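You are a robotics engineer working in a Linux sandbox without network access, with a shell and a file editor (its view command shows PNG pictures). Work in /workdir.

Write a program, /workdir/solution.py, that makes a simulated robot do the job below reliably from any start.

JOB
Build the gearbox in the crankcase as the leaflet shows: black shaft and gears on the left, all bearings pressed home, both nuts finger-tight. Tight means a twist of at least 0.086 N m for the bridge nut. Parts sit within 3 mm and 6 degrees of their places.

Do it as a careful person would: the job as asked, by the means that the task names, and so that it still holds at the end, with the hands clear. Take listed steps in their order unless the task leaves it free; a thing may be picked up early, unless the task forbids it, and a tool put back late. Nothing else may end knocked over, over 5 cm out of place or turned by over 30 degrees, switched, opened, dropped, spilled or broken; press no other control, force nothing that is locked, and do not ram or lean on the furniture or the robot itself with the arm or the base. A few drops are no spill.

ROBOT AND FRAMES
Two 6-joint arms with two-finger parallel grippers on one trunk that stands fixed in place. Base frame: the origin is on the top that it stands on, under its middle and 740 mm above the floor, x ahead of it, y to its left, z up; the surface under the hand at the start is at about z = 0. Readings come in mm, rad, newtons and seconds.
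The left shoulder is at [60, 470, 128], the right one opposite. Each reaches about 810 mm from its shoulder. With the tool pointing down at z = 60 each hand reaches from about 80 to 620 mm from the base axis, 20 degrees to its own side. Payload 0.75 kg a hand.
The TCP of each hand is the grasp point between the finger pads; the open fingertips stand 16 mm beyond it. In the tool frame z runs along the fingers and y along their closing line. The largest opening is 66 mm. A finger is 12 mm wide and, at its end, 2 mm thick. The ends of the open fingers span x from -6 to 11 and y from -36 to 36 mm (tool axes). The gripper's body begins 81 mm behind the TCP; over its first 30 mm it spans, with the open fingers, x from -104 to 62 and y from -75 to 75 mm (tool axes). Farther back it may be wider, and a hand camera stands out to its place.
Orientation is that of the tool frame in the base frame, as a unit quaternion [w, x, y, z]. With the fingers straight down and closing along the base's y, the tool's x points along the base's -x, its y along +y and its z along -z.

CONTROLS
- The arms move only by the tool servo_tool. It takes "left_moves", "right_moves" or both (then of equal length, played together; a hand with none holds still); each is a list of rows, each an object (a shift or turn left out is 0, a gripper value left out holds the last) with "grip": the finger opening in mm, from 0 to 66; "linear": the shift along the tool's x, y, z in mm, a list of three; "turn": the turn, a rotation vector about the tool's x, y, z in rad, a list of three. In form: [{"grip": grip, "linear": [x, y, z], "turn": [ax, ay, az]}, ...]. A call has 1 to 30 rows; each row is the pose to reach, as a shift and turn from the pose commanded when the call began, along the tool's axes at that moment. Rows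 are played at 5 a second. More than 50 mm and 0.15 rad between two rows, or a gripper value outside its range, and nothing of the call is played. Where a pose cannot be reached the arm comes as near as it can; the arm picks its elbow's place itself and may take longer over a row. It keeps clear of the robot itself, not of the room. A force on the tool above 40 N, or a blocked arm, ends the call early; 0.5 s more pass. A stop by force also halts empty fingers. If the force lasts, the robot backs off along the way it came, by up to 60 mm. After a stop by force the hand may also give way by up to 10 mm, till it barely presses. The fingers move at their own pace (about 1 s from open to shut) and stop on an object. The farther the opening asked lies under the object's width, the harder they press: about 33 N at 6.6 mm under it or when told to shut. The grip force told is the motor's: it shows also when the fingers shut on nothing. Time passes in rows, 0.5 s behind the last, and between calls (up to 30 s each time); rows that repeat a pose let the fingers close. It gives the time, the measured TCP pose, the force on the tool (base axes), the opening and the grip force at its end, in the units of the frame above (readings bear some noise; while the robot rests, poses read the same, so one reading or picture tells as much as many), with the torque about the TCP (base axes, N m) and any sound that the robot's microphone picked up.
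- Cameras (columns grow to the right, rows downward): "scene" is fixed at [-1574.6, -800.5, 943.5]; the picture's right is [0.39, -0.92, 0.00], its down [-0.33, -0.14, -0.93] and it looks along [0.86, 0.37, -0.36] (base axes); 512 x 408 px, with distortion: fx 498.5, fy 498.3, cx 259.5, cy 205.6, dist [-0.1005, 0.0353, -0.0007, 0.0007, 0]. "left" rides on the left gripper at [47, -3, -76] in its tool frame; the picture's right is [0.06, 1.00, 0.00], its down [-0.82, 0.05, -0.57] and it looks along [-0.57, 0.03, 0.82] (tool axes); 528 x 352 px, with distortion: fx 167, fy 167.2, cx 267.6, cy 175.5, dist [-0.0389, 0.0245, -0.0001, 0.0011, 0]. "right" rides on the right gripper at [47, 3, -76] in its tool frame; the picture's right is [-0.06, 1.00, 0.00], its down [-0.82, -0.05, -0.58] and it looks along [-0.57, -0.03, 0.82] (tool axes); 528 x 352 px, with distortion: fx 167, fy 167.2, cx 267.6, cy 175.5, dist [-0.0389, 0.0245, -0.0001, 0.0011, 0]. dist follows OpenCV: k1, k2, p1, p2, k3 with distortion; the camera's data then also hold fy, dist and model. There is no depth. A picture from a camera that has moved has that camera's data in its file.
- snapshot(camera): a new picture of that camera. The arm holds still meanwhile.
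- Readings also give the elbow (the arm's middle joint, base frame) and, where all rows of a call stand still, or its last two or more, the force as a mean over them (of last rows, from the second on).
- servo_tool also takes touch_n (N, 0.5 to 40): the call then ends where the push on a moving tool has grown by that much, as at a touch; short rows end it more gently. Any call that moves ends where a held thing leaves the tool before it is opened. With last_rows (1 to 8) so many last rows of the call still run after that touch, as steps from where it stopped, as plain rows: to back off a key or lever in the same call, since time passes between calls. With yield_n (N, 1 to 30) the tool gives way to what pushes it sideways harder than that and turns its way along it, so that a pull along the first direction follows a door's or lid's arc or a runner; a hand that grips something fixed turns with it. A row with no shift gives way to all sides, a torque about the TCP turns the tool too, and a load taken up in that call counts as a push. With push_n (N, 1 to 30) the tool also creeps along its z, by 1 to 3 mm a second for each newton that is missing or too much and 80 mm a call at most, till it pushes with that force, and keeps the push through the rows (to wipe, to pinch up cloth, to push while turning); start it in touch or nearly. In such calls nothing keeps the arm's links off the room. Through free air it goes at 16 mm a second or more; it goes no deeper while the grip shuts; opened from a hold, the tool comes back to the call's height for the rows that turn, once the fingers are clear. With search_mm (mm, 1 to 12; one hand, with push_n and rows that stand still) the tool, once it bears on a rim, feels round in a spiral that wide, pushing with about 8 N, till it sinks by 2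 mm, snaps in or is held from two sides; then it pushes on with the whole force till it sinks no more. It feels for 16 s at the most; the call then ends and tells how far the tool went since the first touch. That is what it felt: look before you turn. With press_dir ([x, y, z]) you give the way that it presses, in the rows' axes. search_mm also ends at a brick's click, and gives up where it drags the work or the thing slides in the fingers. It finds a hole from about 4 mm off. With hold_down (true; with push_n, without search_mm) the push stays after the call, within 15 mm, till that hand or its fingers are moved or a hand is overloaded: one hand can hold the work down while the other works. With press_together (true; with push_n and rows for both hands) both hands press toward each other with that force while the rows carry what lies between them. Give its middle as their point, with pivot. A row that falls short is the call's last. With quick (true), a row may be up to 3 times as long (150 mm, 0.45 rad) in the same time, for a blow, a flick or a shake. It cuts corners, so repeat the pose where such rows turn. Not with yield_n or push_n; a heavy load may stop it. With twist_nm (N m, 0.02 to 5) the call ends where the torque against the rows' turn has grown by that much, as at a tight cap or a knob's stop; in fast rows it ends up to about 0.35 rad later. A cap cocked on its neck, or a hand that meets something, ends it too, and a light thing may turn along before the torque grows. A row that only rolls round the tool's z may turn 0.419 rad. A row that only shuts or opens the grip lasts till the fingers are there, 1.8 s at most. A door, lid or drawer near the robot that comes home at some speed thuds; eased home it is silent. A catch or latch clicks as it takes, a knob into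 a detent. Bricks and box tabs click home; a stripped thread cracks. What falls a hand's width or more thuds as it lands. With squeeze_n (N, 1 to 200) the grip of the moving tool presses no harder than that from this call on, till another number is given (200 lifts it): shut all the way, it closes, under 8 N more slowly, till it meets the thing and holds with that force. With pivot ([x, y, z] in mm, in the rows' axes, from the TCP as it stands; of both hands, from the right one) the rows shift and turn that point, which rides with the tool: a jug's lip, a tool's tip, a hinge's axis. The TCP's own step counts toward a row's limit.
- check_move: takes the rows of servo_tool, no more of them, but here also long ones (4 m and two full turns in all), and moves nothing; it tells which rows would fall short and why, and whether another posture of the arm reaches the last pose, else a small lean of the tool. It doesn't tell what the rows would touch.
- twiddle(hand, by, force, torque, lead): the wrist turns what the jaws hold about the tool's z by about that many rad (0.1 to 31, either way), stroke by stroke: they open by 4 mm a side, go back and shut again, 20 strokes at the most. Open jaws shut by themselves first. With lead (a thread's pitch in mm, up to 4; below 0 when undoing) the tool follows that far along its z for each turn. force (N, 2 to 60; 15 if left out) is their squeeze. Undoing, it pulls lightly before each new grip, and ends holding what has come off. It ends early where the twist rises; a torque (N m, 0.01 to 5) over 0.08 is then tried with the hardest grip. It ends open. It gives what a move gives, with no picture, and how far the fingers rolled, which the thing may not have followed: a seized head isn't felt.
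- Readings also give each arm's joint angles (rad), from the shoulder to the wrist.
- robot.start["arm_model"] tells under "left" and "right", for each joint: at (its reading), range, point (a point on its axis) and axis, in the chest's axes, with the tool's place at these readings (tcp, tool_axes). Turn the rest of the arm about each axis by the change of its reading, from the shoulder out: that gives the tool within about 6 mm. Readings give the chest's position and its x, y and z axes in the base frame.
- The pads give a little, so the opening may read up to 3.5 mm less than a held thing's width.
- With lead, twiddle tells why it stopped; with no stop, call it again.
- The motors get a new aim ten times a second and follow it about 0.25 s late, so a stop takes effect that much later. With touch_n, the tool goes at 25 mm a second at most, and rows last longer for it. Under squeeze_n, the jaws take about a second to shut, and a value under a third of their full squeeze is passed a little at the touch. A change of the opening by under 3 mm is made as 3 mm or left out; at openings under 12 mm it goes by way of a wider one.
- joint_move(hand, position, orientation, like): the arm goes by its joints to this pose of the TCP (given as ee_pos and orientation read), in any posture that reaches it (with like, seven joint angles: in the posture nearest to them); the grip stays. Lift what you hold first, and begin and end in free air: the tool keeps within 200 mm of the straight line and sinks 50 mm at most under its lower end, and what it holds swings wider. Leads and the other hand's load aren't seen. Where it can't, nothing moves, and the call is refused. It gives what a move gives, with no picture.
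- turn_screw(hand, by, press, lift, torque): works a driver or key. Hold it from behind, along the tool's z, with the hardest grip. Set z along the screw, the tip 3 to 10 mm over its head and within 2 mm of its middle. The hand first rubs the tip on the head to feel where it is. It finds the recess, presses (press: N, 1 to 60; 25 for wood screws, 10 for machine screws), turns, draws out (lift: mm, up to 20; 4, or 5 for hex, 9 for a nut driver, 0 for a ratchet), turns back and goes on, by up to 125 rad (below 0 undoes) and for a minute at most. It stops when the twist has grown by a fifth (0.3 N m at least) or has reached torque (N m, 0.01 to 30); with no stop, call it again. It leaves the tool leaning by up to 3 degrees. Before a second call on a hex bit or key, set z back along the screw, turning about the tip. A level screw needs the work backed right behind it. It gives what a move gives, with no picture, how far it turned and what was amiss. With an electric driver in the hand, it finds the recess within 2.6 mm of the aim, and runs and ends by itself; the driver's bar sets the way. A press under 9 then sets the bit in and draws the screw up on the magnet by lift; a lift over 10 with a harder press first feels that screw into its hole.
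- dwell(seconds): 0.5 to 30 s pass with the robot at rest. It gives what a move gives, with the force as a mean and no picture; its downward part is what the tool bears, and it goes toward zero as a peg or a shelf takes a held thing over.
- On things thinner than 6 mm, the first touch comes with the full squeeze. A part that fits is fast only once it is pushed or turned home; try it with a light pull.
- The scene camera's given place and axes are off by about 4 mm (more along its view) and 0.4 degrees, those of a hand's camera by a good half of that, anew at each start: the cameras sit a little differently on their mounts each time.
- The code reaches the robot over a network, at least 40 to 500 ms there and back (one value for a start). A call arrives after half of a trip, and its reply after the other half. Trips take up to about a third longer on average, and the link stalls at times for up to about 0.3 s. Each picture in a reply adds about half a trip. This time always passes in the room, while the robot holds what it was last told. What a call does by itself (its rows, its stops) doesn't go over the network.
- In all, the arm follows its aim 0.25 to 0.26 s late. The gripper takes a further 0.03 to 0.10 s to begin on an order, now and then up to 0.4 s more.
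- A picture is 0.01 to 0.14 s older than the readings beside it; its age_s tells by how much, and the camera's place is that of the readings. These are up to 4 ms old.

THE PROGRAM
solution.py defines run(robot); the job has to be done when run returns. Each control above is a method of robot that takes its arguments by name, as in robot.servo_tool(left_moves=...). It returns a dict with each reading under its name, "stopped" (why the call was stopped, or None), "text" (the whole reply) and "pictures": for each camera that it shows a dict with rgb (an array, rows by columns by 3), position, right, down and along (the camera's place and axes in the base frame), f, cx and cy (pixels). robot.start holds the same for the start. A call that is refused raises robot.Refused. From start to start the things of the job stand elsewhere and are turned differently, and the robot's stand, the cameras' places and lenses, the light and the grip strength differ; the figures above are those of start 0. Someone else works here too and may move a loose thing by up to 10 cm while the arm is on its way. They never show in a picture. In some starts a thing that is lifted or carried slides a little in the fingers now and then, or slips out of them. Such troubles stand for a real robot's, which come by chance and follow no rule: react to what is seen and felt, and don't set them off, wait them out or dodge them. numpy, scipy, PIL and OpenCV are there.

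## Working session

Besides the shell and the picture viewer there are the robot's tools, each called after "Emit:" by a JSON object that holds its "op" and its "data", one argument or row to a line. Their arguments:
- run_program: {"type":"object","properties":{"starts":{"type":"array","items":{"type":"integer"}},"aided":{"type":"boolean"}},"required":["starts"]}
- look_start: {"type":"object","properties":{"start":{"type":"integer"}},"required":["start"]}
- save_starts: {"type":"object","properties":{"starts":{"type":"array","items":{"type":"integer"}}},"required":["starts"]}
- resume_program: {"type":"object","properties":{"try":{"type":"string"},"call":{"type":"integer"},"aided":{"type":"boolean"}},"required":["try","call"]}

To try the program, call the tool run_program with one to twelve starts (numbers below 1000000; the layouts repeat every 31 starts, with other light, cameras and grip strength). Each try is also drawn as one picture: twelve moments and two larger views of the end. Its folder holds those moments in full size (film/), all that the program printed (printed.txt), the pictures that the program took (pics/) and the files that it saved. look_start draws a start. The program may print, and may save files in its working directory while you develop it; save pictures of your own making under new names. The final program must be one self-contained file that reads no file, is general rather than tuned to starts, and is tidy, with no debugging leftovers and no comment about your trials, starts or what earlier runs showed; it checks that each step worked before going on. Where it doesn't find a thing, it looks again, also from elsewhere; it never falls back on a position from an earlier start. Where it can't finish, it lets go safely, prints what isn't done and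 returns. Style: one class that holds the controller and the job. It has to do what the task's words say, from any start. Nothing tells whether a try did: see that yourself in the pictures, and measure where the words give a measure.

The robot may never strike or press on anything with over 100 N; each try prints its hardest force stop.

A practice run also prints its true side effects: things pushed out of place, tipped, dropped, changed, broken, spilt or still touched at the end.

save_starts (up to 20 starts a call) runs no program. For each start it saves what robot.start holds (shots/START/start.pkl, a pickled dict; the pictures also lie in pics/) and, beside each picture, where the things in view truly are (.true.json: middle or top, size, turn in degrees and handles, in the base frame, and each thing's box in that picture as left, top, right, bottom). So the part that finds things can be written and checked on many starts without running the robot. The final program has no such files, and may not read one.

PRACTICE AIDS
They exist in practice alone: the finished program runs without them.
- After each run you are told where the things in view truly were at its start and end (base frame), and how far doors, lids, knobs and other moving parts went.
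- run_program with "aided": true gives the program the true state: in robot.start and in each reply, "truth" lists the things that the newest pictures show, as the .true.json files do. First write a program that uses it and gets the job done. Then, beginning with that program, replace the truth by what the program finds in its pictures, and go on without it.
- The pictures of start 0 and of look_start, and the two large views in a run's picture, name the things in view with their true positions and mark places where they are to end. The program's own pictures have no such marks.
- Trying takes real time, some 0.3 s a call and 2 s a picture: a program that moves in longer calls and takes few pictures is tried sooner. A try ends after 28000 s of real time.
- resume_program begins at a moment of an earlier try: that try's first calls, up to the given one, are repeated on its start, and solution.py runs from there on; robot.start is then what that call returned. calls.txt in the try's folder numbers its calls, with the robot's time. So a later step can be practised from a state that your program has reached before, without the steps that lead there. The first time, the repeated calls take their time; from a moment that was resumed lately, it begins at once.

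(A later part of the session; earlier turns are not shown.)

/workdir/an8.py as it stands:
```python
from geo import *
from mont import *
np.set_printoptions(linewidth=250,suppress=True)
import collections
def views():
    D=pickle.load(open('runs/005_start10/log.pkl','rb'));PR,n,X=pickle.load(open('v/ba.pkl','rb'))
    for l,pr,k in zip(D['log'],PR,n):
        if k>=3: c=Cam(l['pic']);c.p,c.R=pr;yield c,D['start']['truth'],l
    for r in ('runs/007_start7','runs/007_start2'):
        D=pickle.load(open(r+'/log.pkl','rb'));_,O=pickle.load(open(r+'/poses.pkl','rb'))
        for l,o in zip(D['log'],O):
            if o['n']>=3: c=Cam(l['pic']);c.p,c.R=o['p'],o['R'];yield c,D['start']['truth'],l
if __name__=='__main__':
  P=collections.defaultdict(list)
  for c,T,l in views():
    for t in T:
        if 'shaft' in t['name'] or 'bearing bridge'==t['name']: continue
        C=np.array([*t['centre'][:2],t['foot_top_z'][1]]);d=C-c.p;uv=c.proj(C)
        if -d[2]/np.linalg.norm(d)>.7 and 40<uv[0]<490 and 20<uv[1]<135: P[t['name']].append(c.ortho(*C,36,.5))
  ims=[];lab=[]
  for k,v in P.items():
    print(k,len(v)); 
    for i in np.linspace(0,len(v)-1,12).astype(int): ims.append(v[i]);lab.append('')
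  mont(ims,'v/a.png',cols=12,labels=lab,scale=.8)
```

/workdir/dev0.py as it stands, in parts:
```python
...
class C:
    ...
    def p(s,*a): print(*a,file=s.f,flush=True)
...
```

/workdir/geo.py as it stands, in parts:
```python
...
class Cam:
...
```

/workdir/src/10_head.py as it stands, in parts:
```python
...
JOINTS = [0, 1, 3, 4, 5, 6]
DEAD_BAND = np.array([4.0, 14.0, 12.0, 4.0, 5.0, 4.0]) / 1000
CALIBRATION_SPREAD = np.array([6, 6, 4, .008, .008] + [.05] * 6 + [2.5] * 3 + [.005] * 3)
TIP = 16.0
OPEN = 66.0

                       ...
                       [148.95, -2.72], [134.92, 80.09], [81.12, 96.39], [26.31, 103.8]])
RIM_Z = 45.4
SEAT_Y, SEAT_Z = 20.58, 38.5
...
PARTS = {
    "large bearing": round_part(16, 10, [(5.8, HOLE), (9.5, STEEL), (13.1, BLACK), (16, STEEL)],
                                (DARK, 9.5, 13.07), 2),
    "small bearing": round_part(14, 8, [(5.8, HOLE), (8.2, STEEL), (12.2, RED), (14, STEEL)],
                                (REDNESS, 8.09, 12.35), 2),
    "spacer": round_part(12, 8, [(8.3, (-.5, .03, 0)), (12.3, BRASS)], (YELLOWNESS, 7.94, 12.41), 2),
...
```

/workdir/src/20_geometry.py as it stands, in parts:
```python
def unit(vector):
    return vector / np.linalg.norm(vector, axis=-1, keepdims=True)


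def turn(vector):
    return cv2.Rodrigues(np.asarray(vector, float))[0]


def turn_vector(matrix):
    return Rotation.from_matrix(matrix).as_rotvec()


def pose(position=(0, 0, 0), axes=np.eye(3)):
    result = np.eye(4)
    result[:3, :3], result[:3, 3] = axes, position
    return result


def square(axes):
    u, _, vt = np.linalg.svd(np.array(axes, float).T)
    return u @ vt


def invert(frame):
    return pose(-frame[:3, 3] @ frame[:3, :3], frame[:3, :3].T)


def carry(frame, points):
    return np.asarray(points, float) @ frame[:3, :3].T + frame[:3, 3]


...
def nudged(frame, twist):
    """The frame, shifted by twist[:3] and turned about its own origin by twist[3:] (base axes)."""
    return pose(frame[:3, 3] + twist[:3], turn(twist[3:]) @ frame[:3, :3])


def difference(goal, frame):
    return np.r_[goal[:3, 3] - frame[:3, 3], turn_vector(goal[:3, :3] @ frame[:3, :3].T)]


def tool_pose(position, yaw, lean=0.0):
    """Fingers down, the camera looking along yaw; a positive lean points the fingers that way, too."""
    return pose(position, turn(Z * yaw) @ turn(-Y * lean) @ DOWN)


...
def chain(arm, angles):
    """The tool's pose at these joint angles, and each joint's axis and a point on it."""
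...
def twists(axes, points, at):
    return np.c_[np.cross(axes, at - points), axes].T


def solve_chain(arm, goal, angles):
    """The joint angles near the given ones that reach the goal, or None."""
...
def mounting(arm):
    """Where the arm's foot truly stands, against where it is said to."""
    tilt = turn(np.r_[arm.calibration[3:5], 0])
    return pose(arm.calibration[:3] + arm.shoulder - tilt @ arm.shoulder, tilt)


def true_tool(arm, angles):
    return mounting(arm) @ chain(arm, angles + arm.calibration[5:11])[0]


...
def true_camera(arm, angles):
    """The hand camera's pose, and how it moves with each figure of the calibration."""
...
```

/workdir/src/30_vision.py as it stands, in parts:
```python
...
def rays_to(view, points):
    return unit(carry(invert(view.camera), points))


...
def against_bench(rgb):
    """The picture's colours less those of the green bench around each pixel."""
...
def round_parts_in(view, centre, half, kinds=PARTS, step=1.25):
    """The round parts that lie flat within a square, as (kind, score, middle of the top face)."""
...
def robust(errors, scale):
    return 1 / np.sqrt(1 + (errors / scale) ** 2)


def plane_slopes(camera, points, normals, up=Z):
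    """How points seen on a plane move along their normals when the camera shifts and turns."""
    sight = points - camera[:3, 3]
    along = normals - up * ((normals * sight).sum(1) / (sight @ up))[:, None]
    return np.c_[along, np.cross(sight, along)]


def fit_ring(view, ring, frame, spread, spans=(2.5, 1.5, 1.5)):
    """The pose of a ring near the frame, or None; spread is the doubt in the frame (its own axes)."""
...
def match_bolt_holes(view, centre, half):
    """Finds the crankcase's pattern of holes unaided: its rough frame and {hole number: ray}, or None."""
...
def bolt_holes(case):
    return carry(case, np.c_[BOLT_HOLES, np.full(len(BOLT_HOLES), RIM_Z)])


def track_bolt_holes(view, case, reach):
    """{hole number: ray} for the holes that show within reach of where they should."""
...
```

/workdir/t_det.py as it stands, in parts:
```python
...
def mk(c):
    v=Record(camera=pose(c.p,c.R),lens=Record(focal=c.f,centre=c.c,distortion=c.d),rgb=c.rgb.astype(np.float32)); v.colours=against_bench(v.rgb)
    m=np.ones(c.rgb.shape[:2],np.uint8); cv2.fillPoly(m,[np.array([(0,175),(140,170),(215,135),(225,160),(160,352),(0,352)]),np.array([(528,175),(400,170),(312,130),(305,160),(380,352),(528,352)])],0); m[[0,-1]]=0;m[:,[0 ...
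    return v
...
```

View /workdir/v/a.png

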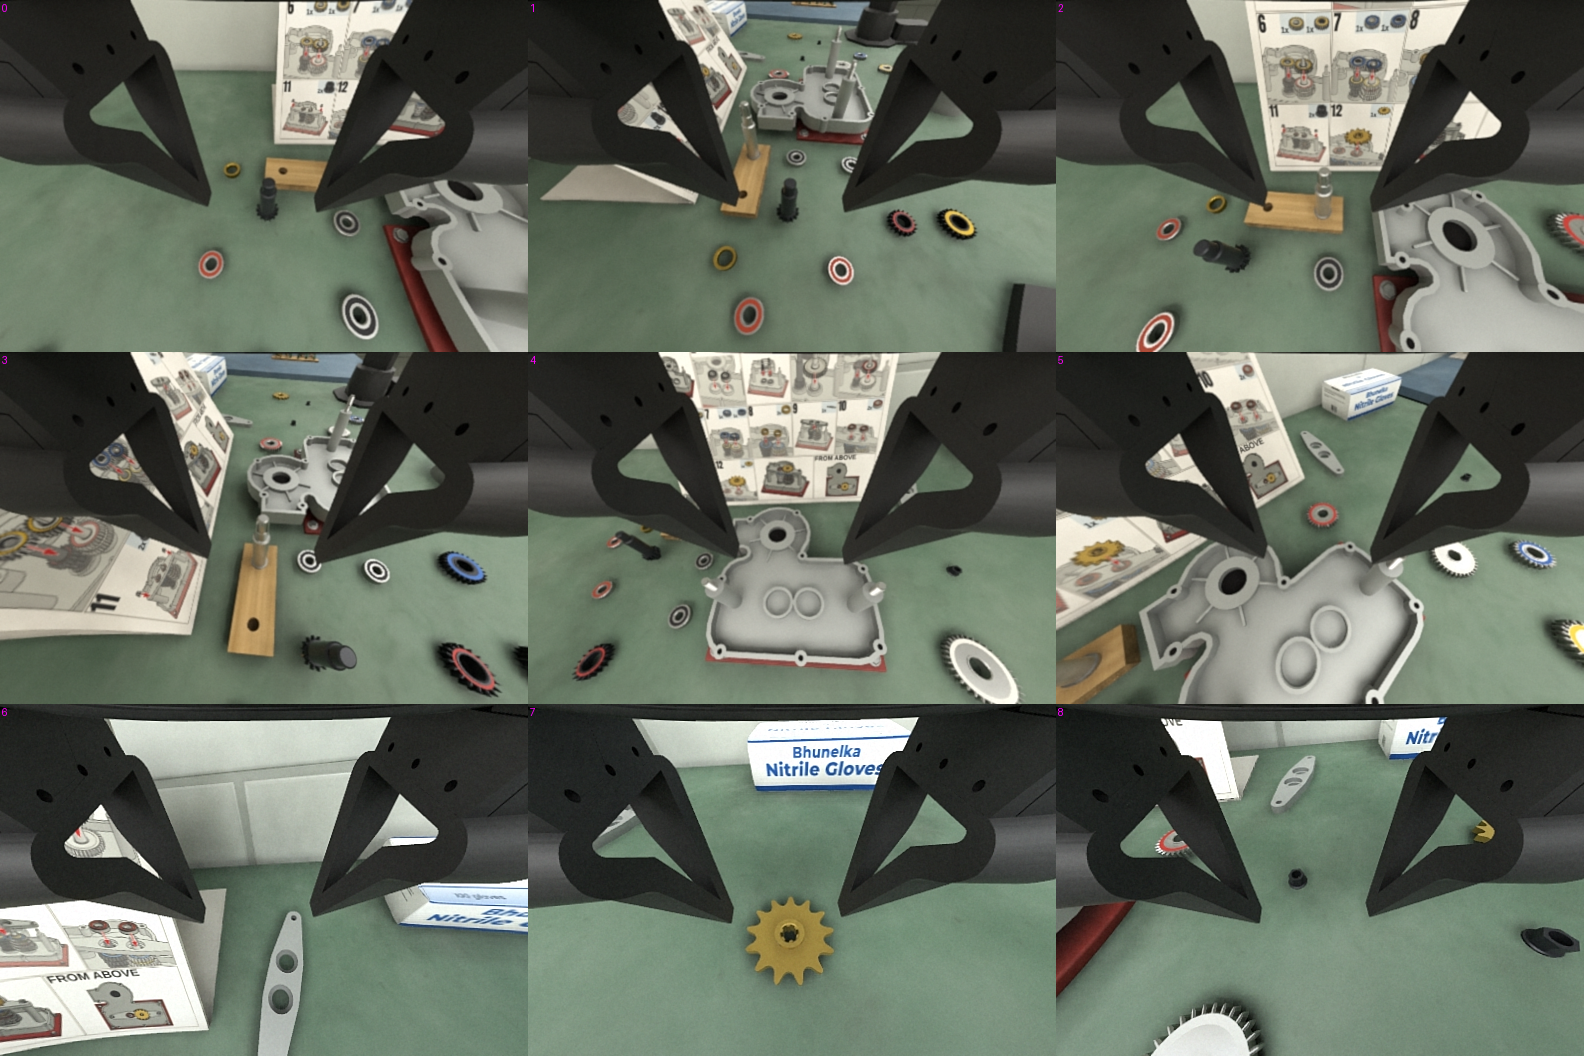

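```bash
cd /workdir; cat solution.py; cat > t_case.py <<'EOF'
from t_det import *
from geo import Cam
import pickle
for r in ('runs/007_start7','runs/007_start2'):
    D=pickle.load(open(r+'/log.pkl','rb'))
    print(r, D['log'][0]['read']['left_orientation'], D['log'][0]['pic']['position'], D['log'][0]['pic']['right'])
    for i,l in enumerate(D['log']):
        c=Cam(l['pic']); v=mk(c)
        d=np.hypot(c.p[0]-290,c.p[1]-150)
        if d>260: continue
        t0=time.time(); m=match_bolt_holes(v,np.array([300,100.,0]),230)
        print(i,l['hand'][0],c.p.round(),'look',c.R[:,2].round(2),None if m is None else (m[0][:2,3].round(),len(m[1])),round(time.time()-t0,2))
EOF
python3 t_case.py
```

```text
import sys; sys.path.insert(0,'/workdir')
from dev0 import *
def run(robot):
    c=C(robot); g=np.random.default_rng(1)
    for h,sg in (('left',1),('right',-1)):
        o='right' if sg>0 else 'left'
        c.go(o,[300,-sg*480,260],DOWN)
        c.go(h,[300,sg*400,230],DOWN)
        for y in (480,400,320,240,160,80,10):
            for x in ((230,300,380) if y%160==0 else (380,300,230)):
              if np.hypot(x-60,y-470)<230: x+=80
              if np.hypot(x-60,y-470)>520: x-=70
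              for k in range(2):
                az=np.degrees(np.arctan2(sg*(y-470),x-60))
                yaw=az+g.uniform(-110,110) if y<300 else -sg*g.uniform(-20,170)
                R=rz(yaw)@ry(g.uniform(-12,15))@rx(g.uniform(-10,10))@DOWN if k else rz(yaw)@DOWN
                p=[x,sg*y,g.uniform(140,185)]
                if np.linalg.norm(Rot.from_matrix(c.pose(h)[1].T@R).as_rotvec())>2: c.go(h,p,rz(az)@DOWN)
                c.go(h,p,R,hold=4); c.snap(h,'s')
        c.go(h,[300,sg*200,200],DOWN)
    c.save()
runs/007_start7 [0.007, 0.625, 0.78, -0.001] [296.  525.9 259.1] [0.9613 0.2757 0.0054]
12 l [264. 309. 242.] look [ 0.56  0.16 -0.81] None 0.29
13 l [284. 368. 242.] look [ 0.34 -0.62 -0.7 ] (array([272., 177.]), 5) 0.2
14 l [298. 369. 229.] look [ 0.02 -0.59 -0.81] None 0.19
15 l [332. 350. 245.] look [-0.41 -0.37 -0.83] (array([277., 175.]), 6) 0.2
16 l [333. 324. 254.] look [ 0.58 -0.05 -0.82] (array([273., 175.]), 5) 0.19
17 l [398. 351. 257.] look [-0.19 -0.39 -0.9 ] (array([279., 175.]), 8) 0.2
18 l [391. 287. 220.] look [-0.1  -0.56 -0.82] (array([279., 171.]), 6) 0.19
19 l [365. 210. 250.] look [ 0.21  0.37 -0.9 ] (array([272., 165.]), 6) 0.19
20 l [300. 286. 215.] look [ 0.   -0.57 -0.82] (array([279., 172.]), 7) 0.18
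21 l [258. 238. 236.] look [ 0.49  0.02 -0.87] (array([277., 168.]), 7) 0.22
22 l [252. 282. 243.] look [-0.22 -0.53 -0.82] (array([281., 171.]), 8) 0.2
23 l [201. 240. 245.] look [ 0.36  0.02 -0.93] (array([271., 165.]), 6) 0.19
24 l [190. 139. 235.] look [ 0.5   0.28 -0.82] (array([283., 165.]), 6) 0.19
25 l [182. 193. 243.] look [ 0.59 -0.41 -0.69] (array([285., 168.]), 7) 0.19
26 l [255. 143. 259.] look [ 0.54  0.22 -0.82] (array([280., 166.]), 6) 0.17
27 l [246. 165. 222.] look [ 0.65 -0.09 -0.75] None 0.2
28 l [340. 136. 214.] look [ 0.49  0.31 -0.82] None 0.18
29 l [334. 132. 215.] look [ 0.59  0.32 -0.74] None 0.19
30 l [333.  86. 232.] look [ 0.59 -0.05 -0.81] None 0.19
31 l [367. 136. 213.] look [ 0.16 -0.7  -0.69] None 0.19
32 l [337. 110. 244.] look [-0.45 -0.36 -0.82] (array([285., 168.]), 5) 0.2
33 l [289. 120. 247.] look [ 0.12 -0.46 -0.88] (array([285., 167.]), 5) 0.2
34 l [187.  62. 237.] look [ 0.54  0.19 -0.82] (array([288., 165.]), 7) 0.19
35 l [181.  74. 222.] look [ 0.61  0.07 -0.79] (array([287., 164.]), 6) 0.19
36 l [277. -24. 233.] look [ 0.37  0.44 -0.82] (array([284., 170.]), 6) 0.2
37 l [341.  62. 233.] look [-0.33 -0.62 -0.71] None 0.19
38 l [255.  25. 229.] look [ 0.55 -0.16 -0.82] None 0.18
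39 l [294.  55. 229.] look [ 0.09 -0.58 -0.81] None 0.21
40 l [199.  44. 249.] look [ 0.39 -0.41 -0.82] None 0.21
41 l [183.  25. 231.] look [ 0.57 -0.19 -0.8 ] None 0.23
72 r [352. -42. 225.] look [ 0.33 -0.47 -0.82] None 0.19
74 r [256. -64. 240.] look [ 0.54 -0.2  -0.82] None 0.21
75 r [264. -62. 235.] look [ 0.41 -0.24 -0.88] None 0.19
76 r [194. -47. 218.] look [ 0.45 -0.36 -0.82] None 0.19
77 r [184. -76. 258.] look [ 0.54 -0.07 -0.84] None 0.2
78 r [355. -27. 252.] look [-0.53  0.22 -0.82] (array([266., 149.]), 7) 0.21
79 r [321. -42. 225.] look [-0.16  0.39 -0.9 ] (array([266., 150.]), 7) 0.19
80 r [256.  10. 232.] look [ 0.52 -0.24 -0.82] None 0.19
81 r [264.  14. 242.] look [ 0.41 -0.31 -0.86] None 0.19
82 r [186. -23. 212.] look [ 0.54  0.18 -0.83] None 0.19
83 r [250. -47. 230.] look [-0.25  0.43 -0.86] (array([269., 148.]), 5) 0.2
runs/007_start2 [0.008, 0.626, 0.78, 0.0] [295.4 524.8 260. ] [0.9612 0.2757 0.0091]
12 l [262. 309. 242.] look [ 0.56  0.16 -0.81] None 0.23
13 l [283. 370. 245.] look [ 0.35 -0.62 -0.7 ] None 0.2
14 l [298. 368. 230.] look [ 0.02 -0.59 -0.81] None 0.2
15 l [331. 352. 243.] look [-0.41 -0.37 -0.83] None 0.19
16 l [333. 324. 253.] look [ 0.57 -0.05 -0.82] None 0.19
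17 l [396. 351. 257.] look [-0.19 -0.39 -0.9 ] None 0.19
18 l [390. 286. 220.] look [-0.11 -0.56 -0.82] (array([276., 161.]), 6) 0.24
19 l [363. 209. 250.] look [ 0.22  0.37 -0.9 ] (array([274., 158.]), 6) 0.2
20 l [300. 287. 216.] look [-0.   -0.58 -0.82] (array([275., 159.]), 5) 0.19
21 l [258. 240. 234.] look [ 0.49  0.03 -0.87] (array([274., 159.]), 7) 0.19
22 l [250. 281. 244.] look [-0.21 -0.53 -0.82] (array([275., 158.]), 7) 0.18
23 l [201. 240. 246.] look [ 0.36  0.01 -0.93] (array([272., 156.]), 5) 0.18
24 l [187. 140. 236.] look [ 0.5   0.28 -0.82] None 0.19
25 l [182. 191. 243.] look [ 0.59 -0.4  -0.7 ] (array([278., 156.]), 5) 0.19
26 l [252. 145. 257.] look [ 0.54  0.21 -0.81] (array([277., 157.]), 5) 0.19
27 l [248. 165. 221.] look [ 0.65 -0.08 -0.75] (array([278., 158.]), 6) 0.2
28 l [338. 135. 216.] look [ 0.48  0.31 -0.82] None 0.19
29 l [334. 133. 216.] look [ 0.59  0.32 -0.74] None 0.19
30 l [329.  86. 229.] look [ 0.58 -0.05 -0.81] None 0.18
31 l [368. 137. 216.] look [ 0.17 -0.7  -0.7 ] None 0.17
32 l [337. 110. 244.] look [-0.44 -0.37 -0.82] (array([281., 156.]), 5) 0.18
33 l [288. 121. 247.] look [ 0.12 -0.46 -0.88] None 0.19
34 l [186.  62. 237.] look [ 0.55  0.19 -0.82] (array([280., 153.]), 5) 0.21
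35 l [179.  75. 222.] look [ 0.61  0.07 -0.79] None 0.21
36 l [277. -25. 233.] look [ 0.37  0.44 -0.82] None 0.22
37 l [340.  62. 233.] look [-0.34 -0.62 -0.71] None 0.2
38 l [255.  25. 228.] look [ 0.56 -0.17 -0.81] None 0.19
39 l [293.  56. 228.] look [ 0.09 -0.57 -0.82] None 0.18
40 l [197.  45. 250.] look [ 0.39 -0.42 -0.82] None 0.18
41 l [183.  26. 230.] look [ 0.57 -0.18 -0.8 ] None 0.19
72 r [352. -42. 226.] look [ 0.33 -0.47 -0.82] None 0.21
74 r [258. -64. 241.] look [ 0.54 -0.2  -0.81] None 0.16
75 r [265. -62. 234.] look [ 0.42 -0.24 -0.88] None 0.15
76 r [194. -50. 217.] look [ 0.45 -0.36 -0.82] None 0.16
77 r [186. -74. 261.] look [ 0.54 -0.07 -0.84] None 0.16
78 r [356. -28. 254.] look [-0.53  0.22 -0.82] (array([255., 179.]), 5) 0.16
79 r [328. -32. 206.] look [-0.14  0.43 -0.89] (array([256., 190.]), 7) 0.16
80 r [257.   8. 232.] look [ 0.52 -0.25 -0.82] None 0.16
81 r [265.  14. 241.] look [ 0.43 -0.3  -0.85] None 0.16
82 r [188. -22. 212.] look [ 0.54  0.18 -0.82] None 0.16
83 r [250. -47. 231.] look [-0.26  0.43 -0.87] None 0.17
```

```bash
cd /workdir; python3 -c "
import pickle
D=pickle.load(open('shots/3/start.pkl','rb'))
print(D.keys()); print(D['arm_model']['left']); print(D['arm_model']['right']); print(D['text'][:1500])
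for i in range(20):
    D=pickle.load(open(f'shots/{i}/start.pkl','rb')); print(i,D['left_ee_pos'],D['right_ee_pos'])
"
```

```text
dict_keys(['stopped', 'text', 't', 'left_ee_pos', 'left_orientation', 'left_wrist_force', 'left_torque', 'left_gripper_width', 'left_grasp_force', 'left_joint angles', 'left_elbow', 'right_ee_pos', 'right_orientation', 'right_wrist_force', 'right_torque', 'right_gripper_width', 'right_grasp_force', 'right_joint angles', 'right_elbow', 'chest position', 'chest axes', 'pictures', 'arm_model'])
{'at': [1.04615, 0.22619, 0.0, 1.03201, 0.0, 1.89874, 1.04249], 'range': [[-3.05433, 3.05433], [-1.81514, 1.22173], [0.0, 0.0], [0.03491, 3.10669], [-3.05433, 3.05433], [-1.8326, 2.19911], [-3.05433, 3.05433]], 'point': [[60.0, 470.0, -48.0], [60.0, 470.0, 0.0], [60.0, 470.0, 0.0], [122.8, 361.5, 279.0], [218.1, 196.8, 340.5], [265.8, 114.5, 371.3], [265.0, 115.9, 266.6]], 'axis': [[0.0, 0.0, -1.0], [0.8655, 0.5009, 0.0], [0.0, 0.0, 0.0], [0.8655, 0.5009, 0.0], [-0.4767, 0.8236, -0.3075], [0.8655, 0.501, 0.0001], [0.0077, -0.0133, 0.9999]], 'slides': [False, False, False, False, False, False, False], 'tcp': [264.3, 117.1, 171.6], 'tool_axes': [[-1.0, 0.0027, 0.0069], [0.0028, 0.9999, 0.0133], [-0.0069, 0.0133, -0.9999]]}
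{'at': [0.91717, 0.3838, 0.0, 0.91577, 0.00105, 1.86, 0.91298], 'range': [[-3.05433, 3.05433], [-1.81514, 1.22173], [0.0, 0.0], [0.03491, 3.10669], [-3.05433, 3.05433], [-1.8326, 2.19911], [-3.05433, 3.05433]], 'point': [[60.0, -470.0, -48.0], [60.0, -470.0, 0.0], [60.0, -470.0, 0.0], [161.9, -337.0, 255.9], [279.1, -184.0, 309.5], [337.6, -107.5, 336.2], [336.4, -108.9, 231.5]], 'axis': [[0.0, 0.0, 1.0], [-0.7939, 0.6081, 0.0], [0.0, 0.0, 0.0], [-0.7939, 0.6081, 0.0], [0.5859, 0.7649, 0.2678], [-0.7941, 0.6078, 0.001], [-0.0118, -0.0139, -0.9998]], 'slides': [False, False, False, False, False, False, False], 'tcp': [335.4, -110.3, 136.5], 'tool_axes': [[-0.9999, -0.0036, 0.0111], [-0.0037, 0.9999, -0.0138], [-0.011, -0.0139, -0.9998]]}
t: 0.0
left_ee_pos: [264.2, 116.9, 299.6]
left_orientation: [-0.003, 0.002, 1.0, 0.007]
left_wrist_force: [1.0, 0.0, -0.1]
left_torque: [-0.03, -0.01, 0.01]
left_gripper_width: 66.0
left_grasp_force: 0.0
left_joint angles: [1.045, 0.227, 0.0, 1.031, 0.0, 1.899, 1.042]
left_elbow: [123.0, 361.9, 407.0]
right_ee_pos: [335.5, -110.5, 264.5]
right_orientation: [-0.005, -0.002, 1.0, -0.007]
right_wrist_force: [-0.8, 0.5, -0.6]
right_torque: [0.0, -0.01, -0.01]
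right_gripper_width: 66.0
right_grasp_force: 0.1
right_joint angles: [0.918, 0.384, 0.0, 0.916, 0.002, 1.861, 0.913]
right_elbow: [161.9, -336.8, 383.9]
chest position: [-0.2, 0.2, 128.1]
chest axes: [[1.0, 0.0, 0.0], [0.0, 1.0, 0.0], [0.0, 0.0, 1.0]]
0 [396.3, 470.8, 260.6] [378.8, -309.9, 266.1]
1 [396.3, 469.4, 261.4] [398.5, -422.9, 267.0]
2 [336.5, 105.7, 264.9] [305.2, -176.6, 265.8]
3 [264.2, 116.9, 299.6] [335.5, -110.5, 264.5]
4 [309.6, 170.8, 296.5] [281.6, -64.5, 264.9]
5 [300.4, 470.9, 310.1] [359.1, -378.4, 314.0]
6 [300.5, 470.5, 316.8] [327.4, -392.1, 321.4]
7 [257.1, 132.7, 299.5] [337.6, -102.4, 264.7]
8 [283.7, 49.8, 264.8] [300.6, -185.2, 266.4]
9 [300.5, 470.8, 319.2] [287.4, -304.6, 321.0]
10 [396.4, 470.7, 260.2] [333.9, -251.6, 266.4]
11 [397.1, 469.5, 299.2] [376.1, -438.2, 304.3]
12 [285.0, 43.9, 264.4] [315.9, -274.2, 337.8]
13 [300.1, 187.1, 266.1] [277.0, -82.4, 291.9]
14 [300.6, 470.6, 324.9] [264.6, -399.4, 361.0]
15 [340.1, 92.6, 265.1] [294.9, -194.2, 266.2]
16 [300.6, 469.7, 319.3] [311.9, -413.6, 323.8]
17 [396.2, 470.7, 260.9] [298.3, -403.3, 267.5]
18 [282.2, 59.4, 264.8] [293.4, -196.5, 266.4]
19 [396.9, 469.7, 298.0] [324.8, -412.5, 304.1]
```

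```bash
cd /workdir; cat > src/40_motion.py <<'EOF'
class Gearbox:
    """The controller of the two arms, and the job."""

    def __init__(self, robot):
        self.robot = robot
        self.arms = [self.new_arm(side) for side in ("left", "right")]
        self.case = None
        self.parts, self.sightings = [], []
        self.note(robot.start)
        for arm in self.arms:
            arm.command = arm.angles.copy()
            arm.mount = invert(chain(arm, arm.angles)[0]) @ camera_of(robot.start["pictures"][arm.side])

    # Moving.

    def new_arm(self, side):
        model, chest = self.robot.start["arm_model"][side], np.round(self.robot.start["chest position"])
        points = np.array(model["point"])[JOINTS] + chest
        return Record(side=side, sign=1 if side == "left" else -1, axes=unit(np.array(model["axis"])[JOINTS]),
                      points=points, zero=np.array(model["at"])[JOINTS], limits=np.array(model["range"])[JOINTS],
                      tool=pose(model["tcp"] + chest, square(model["tool_axes"])), shoulder=points[1],
                      calibration=np.zeros(len(CALIBRATION_SPREAD)), held=None)

    def note(self, reply):
        """Takes over a reply's readings; the tool's pose gives steadier angles than the joints' own."""
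        for arm in self.arms:
            w, x, y, z = reply[arm.side + "_orientation"]
            tool = pose(reply[arm.side + "_ee_pos"], Rotation.from_quat([x, y, z, w]).as_matrix())
            angles = np.array(reply[arm.side + "_joint angles"])[JOINTS]
            solved = solve_chain(arm, tool, angles)
            arm.angles = angles if solved is None else solved
            arm.width = reply[arm.side + "_gripper_width"]
            arm.force = np.array(reply[arm.side + "_wrist_force"])

    def call(self, control, **arguments):
        self.reply = getattr(self.robot, control)(**arguments)
        self.note(self.reply)
        return self.reply["stopped"]

    def play(self, arm, waypoints, grip=None, rest=1, stride=45.0, **options):
        """Commands the arm through these joint angles; gives the reason if it was stopped."""
        path = [arm.command]
        for goal in waypoints:
            path += list(np.linspace(path[-1], goal, rows_between(arm, path[-1], goal, stride) + 1)[1:])
        path = path[1:] or path
        for first in range(0, len(path), 20):
            chunk = path[first:first + 20] + [path[-1]] * (rest if first + 20 >= len(path) else 0)
            origin = invert(chain(arm, arm.command)[0])
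            steps = [origin @ chain(arm, angles)[0] for angles in chunk]
            rows = [{"linear": step[:3, 3].tolist(), "turn": turn_vector(step[:3, :3]).tolist()} for step in steps]
            if grip is not None:
                rows = [dict(row, grip=float(grip)) for row in rows]
            stopped = self.call("servo_tool", **{arm.side + "_moves": rows}, **options)
            arm.command = chunk[-1]
            if stopped:
                arm.command = arm.angles.copy()
                return stopped
        return None

    def settle(self, arm, goal, via=(), heading=-Z, within=.3, tries=4, grip=None):
        """Brings the tool to rest on the goal, with the joints' friction taken up for a move along heading."""
        angles = joint_angles(arm, goal)
        lead = friction_lead(arm, angles, heading)
        for _ in range(tries):
            if self.play(arm, [*via, angles - 2 * lead, angles - 2 * lead, angles, angles + lead], grip):
                continue
            arm.command, via = arm.angles + lead, ()
            error = difference(goal, true_tool(arm, arm.angles))
            if np.linalg.norm(error[:2]) < within and abs(error[2]) < 2 * within and np.abs(error[3:]).max() < .02 * within:
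                return True
        return False

    def park(self, arm):
        goal = tool_pose(arm.shoulder * (1, 1, 0) + (280, 0, 260), 0)
        self.play(arm, [joint_angles(arm, goal)])
EOF
cat >> src/20_geometry.py <<'EOF'
def joint_angles(arm, goal):
    """The readings at which the tool truly has this pose, or None where it is out of the arm's easy reach."""
    goal = invert(mounting(arm)) @ goal
    wrist = carry(goal, -WRIST * Z) - arm.shoulder
    if np.linalg.norm(wrist) > REACH:
        return None
    seed = np.array([np.arctan2(wrist[1], wrist[0]) * arm.axes[0, 2], .2, 1.3, 0, 1.6, 0])
    tool, axes, _ = chain(arm, seed)
    seed[5] = np.arctan2(np.cross(tool[:3, 1], goal[:3, 1]) @ axes[5], tool[:3, 1] @ goal[:3, 1])
    angles = solve_chain(arm, goal, seed)
    if angles is None:
        return None
    angles -= arm.calibration[5:11]
    return angles if ((angles > arm.limits[:, 0] + .06) & (angles < arm.limits[:, 1] - .06)).all() else None


def friction_lead(arm, angles, heading):
    """How far the command runs ahead of each joint while the tool moves along the heading."""
    tool, axes, points = chain(arm, angles)
    rates = np.linalg.lstsq(twists(axes, points, tool[:3, 3]), np.r_[heading, 0, 0, 0], rcond=None)[0]
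    return DEAD_BAND * np.where(rates < 0, -1, 1)


def rows_between(arm, start, goal, stride):
    """How many rows a move between two sets of joint angles needs."""
    tools = [chain(arm, angles)[0] for angles in np.linspace(start, goal, 5)]
    steps = np.array([difference(after, before) for before, after in zip(tools, tools[1:])]) * 4
    return 1 + int(max(np.linalg.norm(steps[:, :3], axis=1).max() / stride,
                       np.linalg.norm(steps[:, 3:], axis=1).max() / .135))


EOF
python3 - <<'EOF'
import re
p='/workdir/src/10_head.py';s=open(p).read()
s=s.replace("TIP = 16.0\n","WRIST, REACH = 200.0, 575.0\nTIP = 16.0\n")
open(p,'w').write(s)
p='/workdir/src/30_vision.py';s=open(p).read()
s='''def camera_of(picture):
    return pose(picture["position"], square([picture["right"], picture["down"], picture["along"]]))


'''+s
open(p,'w').write(s)
EOF
cat > src/50_survey.py <<'EOF'

    # Looking and calibrating.

    def look(self, arm):
        """A new picture of the arm's camera, with where that camera truly is."""
        picture = self.robot.snapshot(camera=arm.side)["pictures"][arm.side]
        angles = solve_chain(arm, camera_of(picture) @ invert(arm.mount), arm.angles)
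        if angles is not None:
            arm.angles = angles
        lens = Record(focal=np.array([picture["f"], picture["fy"]]), centre=np.array([picture["cx"], picture["cy"]]),
                      distortion=picture["dist"])
        rgb = np.asarray(picture["rgb"], np.float32)
        view = Record(arm=arm, angles=arm.angles, camera=true_camera(arm, arm.angles)[0], lens=lens, rgb=rgb,
                      colours=against_bench(rgb))
        view.clear = clear_of_fingers(view)
        return view

    def look_from(self, arm, position, yaw, lean=0.0, roll=0.0):
        angles = joint_angles(arm, tool_pose(position, yaw, lean) @ pose(axes=turn(X * roll)))
        if angles is None or not self.travel(arm, angles):
            return None
        return self.look(arm)

    def travel(self, arm, angles):
        return not self.play(arm, [angles], rest=3)

    def record(self, view, marks, rays):
        """Keeps rays to bolt holes (by number) or parts for the calibration, and fits it anew."""
        if marks:
            self.sightings.append(Record(arm=view.arm, angles=view.angles, marks=marks, rays=np.array(rays)))
            self.calibrate()
            view.camera = true_camera(view.arm, view.angles)[0]

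    def calibrate(self):
        """Fits both arms' errors and the places of the crankcase and the parts to all the sightings."""
        size = len(CALIBRATION_SPREAD)
        parts = {id(mark): mark for seen in self.sightings for mark in seen.marks if isinstance(mark, Record)}
        columns = {key: 2 * size + 3 + 2 * index for index, key in enumerate(parts)}
        spread = np.r_[CALIBRATION_SPREAD, CALIBRATION_SPREAD, np.full(3 + 2 * len(parts), 1e3)]
        for scale in (8, 2, .8, .8):
            normal, pull = np.diag(spread ** -2), np.zeros(len(spread))
            pull[:2 * size] = -np.concatenate([arm.calibration for arm in self.arms]) / spread[:2 * size] ** 2
            holes = bolt_holes(self.case)
            for seen in self.sightings:
                camera, slopes = true_camera(seen.arm, seen.angles)
                points = np.array([mark.top if id(mark) in parts else holes[mark] for mark in seen.marks])
                rays = seen.rays @ camera[:3, :3].T
                hits = camera[:3, 3] + rays * ((points[:, 2] - camera[2, 3]) / rays[:, 2])[:, None]
                doubt = np.linalg.norm(hits - camera[:3, 3], axis=1) / -rays[:, 2] / 900 + .15
                weights = robust(np.linalg.norm(points - hits, axis=1), scale * doubt / .4) / doubt
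                for axis in (0, 1):
                    rows, first = np.zeros((len(points), len(spread))), 0 if seen.arm is self.arms[0] else size
                    rows[:, first:first + size] = plane_slopes(camera, hits, np.eye(3)[[axis] * len(hits)]) @ slopes
                    for row, mark, point in zip(rows, seen.marks, points):
                        if id(mark) in parts:
                            row[columns[id(mark)] + axis] = -1
                        else:
                            row[2 * size + axis] = -1
                            row[2 * size + 2] = -np.cross(Z, point - self.case[:3, 3])[axis]
                    rows *= weights[:, None]
                    normal += rows.T @ rows
                    pull += rows.T @ ((points - hits)[:, axis] * weights)
            change = np.linalg.solve(normal, pull)
            for index, arm in enumerate(self.arms):
                arm.calibration = arm.calibration + change[index * size:(index + 1) * size]
            x, y, yaw = change[2 * size:2 * size + 3]
            self.case = nudged(self.case, np.array([x, y, 0, 0, 0, yaw]))
            for key, part in parts.items():
                part.top = part.top + np.r_[change[columns[key]:columns[key] + 2], 0]

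    def sight_case(self, view):
        """Records the bolt holes that show in the view; gives their number."""
        if self.case is not None and sum(seen.arm is view.arm for seen in self.sightings) >= 3:
            rays = track_bolt_holes(view, self.case, 8)
        else:
            centre = np.r_[CASE_AHEAD, view.camera[1, 3], 0] if self.case is None else self.case[:3, 3]
            match = match_bolt_holes(view, centre, 230)
            if match is None:
                return 0
            rays = match[1]
            if self.case is None:
                self.case = match[0]
        self.record(view, list(rays), list(rays.values()))
        return len(rays)

    def sight_parts(self, view):
        """Enters the ringed parts that show in the view into the list, and records them."""
        marks, rays = [], []
        below = view.camera[:3, 3] * (1, 1, 0)
        for name, score, top in round_parts_in(view, below, min(300, 1.2 * view.camera[2, 3])):
            ring = PARTS[name].ring and fit_ring(view, PARTS[name].ring, pose(top), [3, 3, .1, .002, .002])
            if ring is None:
                continue
            known = [part for part in self.parts if part.name == name and np.linalg.norm(part.top - top) < 25]
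            if not known:
                self.parts.append(Record(name=name, top=ring[:3, 3] * (1, 1, 0) + Z * PARTS[name].height))
            marks.append(known[0] if known else self.parts[-1])
            rays.append(rays_to(view, ring[:3, 3]))
        self.record(view, marks, rays)

    def find_case(self, arm):
        """Scans along the bench till the crankcase's holes show."""
        first = (200, 110, 20) if self.case is None else (max(0, self.case[1, 3] * arm.sign + 90),)
        for side in (*first, 160, 60, -20, 250):
            for ahead, yaw, lean in ((290, -1.3, .2), (240, -.6, .25), (330, -2.1, .15)):
                view = self.look_from(arm, (ahead, arm.sign * side, 175), arm.sign * yaw, lean + max(0, 70 - side) / 250)
                if view and self.sight_case(view):
                    return True
        return False

    def survey(self, arm):
        """Looks at the crankcase and over the arm's half of the bench, with the wrist turned all ways."""
        if not self.find_case(arm):
            raise Failure("the crankcase was not found")
        middle = max(self.case[1, 3] * arm.sign, 10)
        stands = [(290, middle + 70, -1.5, .1, 0), (330, middle + 60, -2.6, 0, -.15), (260, middle + 40, -.6, .15, .1),
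                  (250, middle + 20, .4, 0, .15), (330, middle + 110, -1.9, .3, -.1), (220, middle + 100, -1.0, -.1, -.15),
                  (200, 130, -2.9, .1, 0), (190, 260, -2.6, .1, .1), (290, 280, -.9, -.1, 0), (390, 260, .5, .1, -.1),
                  (420, 330, -.4, .2, .1), (400, 420, 1.5, 0, -.1), (320, 440, 2.4, .15, .1), (300, 400, -1.7, .1, -.1)]
        for ahead, side, yaw, lean, roll in stands:
            view = self.look_from(arm, (ahead, arm.sign * side, 170), arm.sign * yaw, lean, arm.sign * roll)
            if view:
                self.sight_case(view)
                self.sight_parts(view)
        self.park(arm)
EOF
cat >> src/30_vision.py <<'EOF'
def clear_of_fingers(view):
    m = np.ones(view.rgb.shape[:2], np.uint8)
    cv2.fillPoly(m, [np.array([(0, 175), (140, 170), (215, 135), (225, 160), (160, 352), (0, 352)]),
                     np.array([(528, 175), (400, 170), (312, 130), (305, 160), (380, 352), (528, 352)])], 0)
    m[[0, -1]] = 0
    m[:, [0, -1]] = 0
    return m > 0


class Failure(Exception):
    """A step that did not work."""


EOF
sed -i 's/^RIM_Z = 45.4/CASE_AHEAD = 300.0\nRIM_Z = 45.4/' src/10_head.py
cat > build.py <<'EOF'
import glob
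open('/workdir/gearbox.py','w').write(''.join(open(f).read() for f in sorted(glob.glob('/workdir/src/*.py'))))
EOF
cat > devrun.py <<'EOF'
"""dev wrapper: logs every call, pickles state for resume."""
import numpy as np, pickle, time, os, json, traceback
np.set_printoptions(linewidth=200,suppress=True,precision=2)
LOG=open('log.txt','w')
def log(*a): print(*a,file=LOG,flush=True)
class Proxy:
    def __init__(s,robot,n=0): s._r=robot; s.start=robot.start; s.Refused=robot.Refused; s.n=n; s.texts=open('texts.txt','w'); s.t=0; s.truth=robot.start.get('truth')
    def __getattr__(s,name):
        f=getattr(s._r,name)
        def g(**kw):
            s.n+=1
            try: r=f(**kw)
            except s.Refused as e:
                log(s.n,'REFUSED',name,e); raise
            s.t=r.get('t',s.t)
            if r.get('truth'): s.truth=r['truth']
            print('###',s.n,name,{k:(len(v) if k.endswith('moves') else v) for k,v in kw.items()},'\n',r['text'],file=s.texts,flush=True)
            if r.get('stopped'): log(s.n,'STOPPED',name,r['stopped'])
            return r
        return g
def save(job,tag=''):
    d={k:v for k,v in job.__dict__.items() if k not in('robot','reply')}
    pickle.dump((job.robot.n,d),open(f'state_{job.robot.n:04d}.pkl','wb')); log(job.robot.n,'STATE',tag,'t=%.0f'%job.robot.t)
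def load(cls,robot,path):
    n,d=pickle.load(open(path,'rb')); job=cls.__new__(cls); job.__dict__.update(d); job.robot=Proxy(robot,n); return job
def keep_views(job):
    """store every view (small) for offline work"""
    os.makedirs('views',exist_ok=True); cls=type(job); look=cls.look
    def look2(s,arm):
        v=look(s,arm)
        pickle.dump(dict(n=s.robot.n,side=arm.side,angles=v.angles,camera=v.camera,lens=v.lens,rgb=v.rgb.astype(np.uint8),width=arm.width,arm=arm,others=[a.angles for a in s.arms],case=s.case,truth=s.robot.truth),open(f'views/{s.robot.n:04d}.pkl','wb'))
        return v
    cls.look=look2
EOF
cat > solution.py <<'EOF'
import sys; sys.path.insert(0,'/workdir')
from devrun import *
from gearbox import *
def run(robot):
    job=Gearbox(Proxy(robot)); keep_views(job)
    for a in job.arms: job.park(a)
    for a in job.arms:
        job.survey(a); log(a.side,job.robot.n,len(job.sightings),a.calibration[:3],np.degrees(a.calibration[3:11]),a.calibration[11:14],np.degrees(a.calibration[14:]))
    log(job.case[:3,3],job.case[1,0])
    for p in job.parts: log(p.name,p.top,sum(any(m is p for m in s.marks) for s in job.sightings))
    save(job)
EOF
python3 build.py; python3 -c "import gearbox"
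```

```text
(no output)
```

Emit:
{"op": "run_program", "data": {
  "starts": [10,14]
}}

```text
start 10: the program ran to its end; ended at 169 s after 68 calls; force stops 0; side effects: none; picture: runs/008_start10/film.png
truly, at the start (base frame, mm): main shaft middle [354.0, 311.0, 42.0], turned 119.0 degrees; output shaft middle [412.0, 221.0, 56.0], turned -92.0 degrees; white ringed silver gear middle [219.0, -167.0, 6.0], turned -88.0 degrees; red ringed black gear middle [204.0, 312.0, 6.0], turned 91.0 degrees; red ringed silver gear middle [401.0, -78.0, 6.0], turned -102.0 degrees; yellow ringed black gear middle [131.0, 308.0, 6.0], turned 60.0 degrees; yellow ringed silver gear middle [86.0, -167.0, 6.0], turned -108.0 degrees; blue ringed black gear middle [135.0, 206.0, 6.0], turned -47.0 degrees; blue ringed silver gear middle [147.0, -255.0, 6.0], turned -17.0 degrees; brass spacer middle [420.0, 367.0, 4.0], turned 89.0 degrees; brass spacer middle [208.0, 503.0, 4.0], turned 165.0 degrees; bearing bridge middle [541.0, -202.0, 5.0], turned 165.0 degrees; front sprocket middle [368.0, -415.0, 6.0], turned -142.0 degrees; large bearing middle [345.0, 212.0, 5.0], turned -71.0 degrees; large bearing middle [256.0, 221.0, 5.0], turned 83.0 degrees; small bearing middle [292.0, 371.0, 4.0], turned -73.0 degrees
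truly, at the end (base frame, mm): main shaft middle [354.0, 311.0, 42.0], turned 119.0 degrees; output shaft middle [412.0, 221.0, 56.0], turned -92.0 degrees; white ringed silver gear middle [219.0, -167.0, 6.0], turned -88.0 degrees; red ringed black gear middle [204.0, 312.0, 6.0], turned 91.0 degrees; red ringed silver gear middle [401.0, -78.0, 6.0], turned -102.0 degrees; yellow ringed black gear middle [131.0, 308.0, 6.0], turned 60.0 degrees; yellow ringed silver gear middle [86.0, -167.0, 6.0], turned -108.0 degrees; blue ringed black gear middle [135.0, 206.0, 6.0], turned -47.0 degrees; blue ringed silver gear middle [147.0, -255.0, 6.0], turned -17.0 degrees; brass spacer middle [420.0, 367.0, 4.0], turned 89.0 degrees; brass spacer middle [208.0, 503.0, 4.0], turned 165.0 degrees; bearing bridge middle [541.0, -202.0, 5.0], turned 165.0 degrees; front sprocket middle [368.0, -415.0, 6.0], turned -142.0 degrees; large bearing middle [345.0, 212.0, 5.0], turned -71.0 degrees; large bearing middle [256.0, 221.0, 5.0], turned 83.0 degrees; small bearing middle [292.0, 371.0, 4.0], turned -73.0 degrees

start 14: the program ran to its end; ended at 208 s after 84 calls; force stops 0; side effects: none; picture: runs/008_start14/film.png
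truly, at the start (base frame, mm): main shaft middle [458.0, 136.0, 42.0], turned -152.0 degrees; output shaft middle [406.0, 35.0, 56.0], turned -90.0 degrees; white ringed silver gear middle [91.0, -311.0, 6.0], turned -103.0 degrees; red ringed black gear middle [244.0, 16.0, 6.0], turned -74.0 degrees; red ringed silver gear middle [297.0, -295.0, 6.0], turned 49.0 degrees; yellow ringed black gear middle [156.0, 198.0, 6.0], turned 27.0 degrees; yellow ringed silver gear middle [89.0, -182.0, 6.0], turned -163.0 degrees; blue ringed black gear middle [163.0, -2.0, 6.0], turned -61.0 degrees; blue ringed silver gear middle [190.0, -354.0, 6.0], turned 34.0 degrees; brass spacer middle [445.0, -29.0, 4.0], turned -43.0 degrees; bearing bridge middle [157.0, -640.0, 5.0], turned 161.0 degrees; front sprocket middle [407.0, -417.0, 6.0], turned -122.0 degrees; large bearing middle [333.0, -19.0, 5.0], turned -83.0 degrees; large bearing middle [283.0, 83.0, 5.0], turned 22.0 degrees; small bearing middle [313.0, 141.0, 4.0], turned -81.0 degrees; bridge nut middle [385.0, -333.0, 5.0], turned 109.0 degrees
truly, at the end (base frame, mm): main shaft middle [458.0, 136.0, 42.0], turned -152.0 degrees; output shaft middle [406.0, 35.0, 56.0], turned -90.0 degrees; white ringed silver gear middle [91.0, -311.0, 6.0], turned -103.0 degrees; red ringed black gear middle [244.0, 16.0, 6.0], turned -74.0 degrees; red ringed silver gear middle [297.0, -295.0, 6.0], turned 49.0 degrees; yellow ringed black gear middle [156.0, 198.0, 6.0], turned 27.0 degrees; yellow ringed silver gear middle [89.0, -182.0, 6.0], turned -163.0 degrees; blue ringed black gear middle [163.0, -2.0, 6.0], turned -61.0 degrees; blue ringed silver gear middle [190.0, -354.0, 6.0], turned 34.0 degrees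; brass spacer middle [445.0, -29.0, 4.0], turned -43.0 degrees; bearing bridge middle [157.0, -640.0, 5.0], turned 161.0 degrees; front sprocket middle [407.0, -417.0, 6.0], turned -122.0 degrees; large bearing middle [333.0, -19.0, 5.0], turned -83.0 degrees; large bearing middle [283.0, 83.0, 5.0], turned 22.0 degrees; small bearing middle [313.0, 141.0, 4.0], turned -81.0 degrees; bridge nut middle [385.0, -333.0, 5.0], turned 109.0 degrees
```

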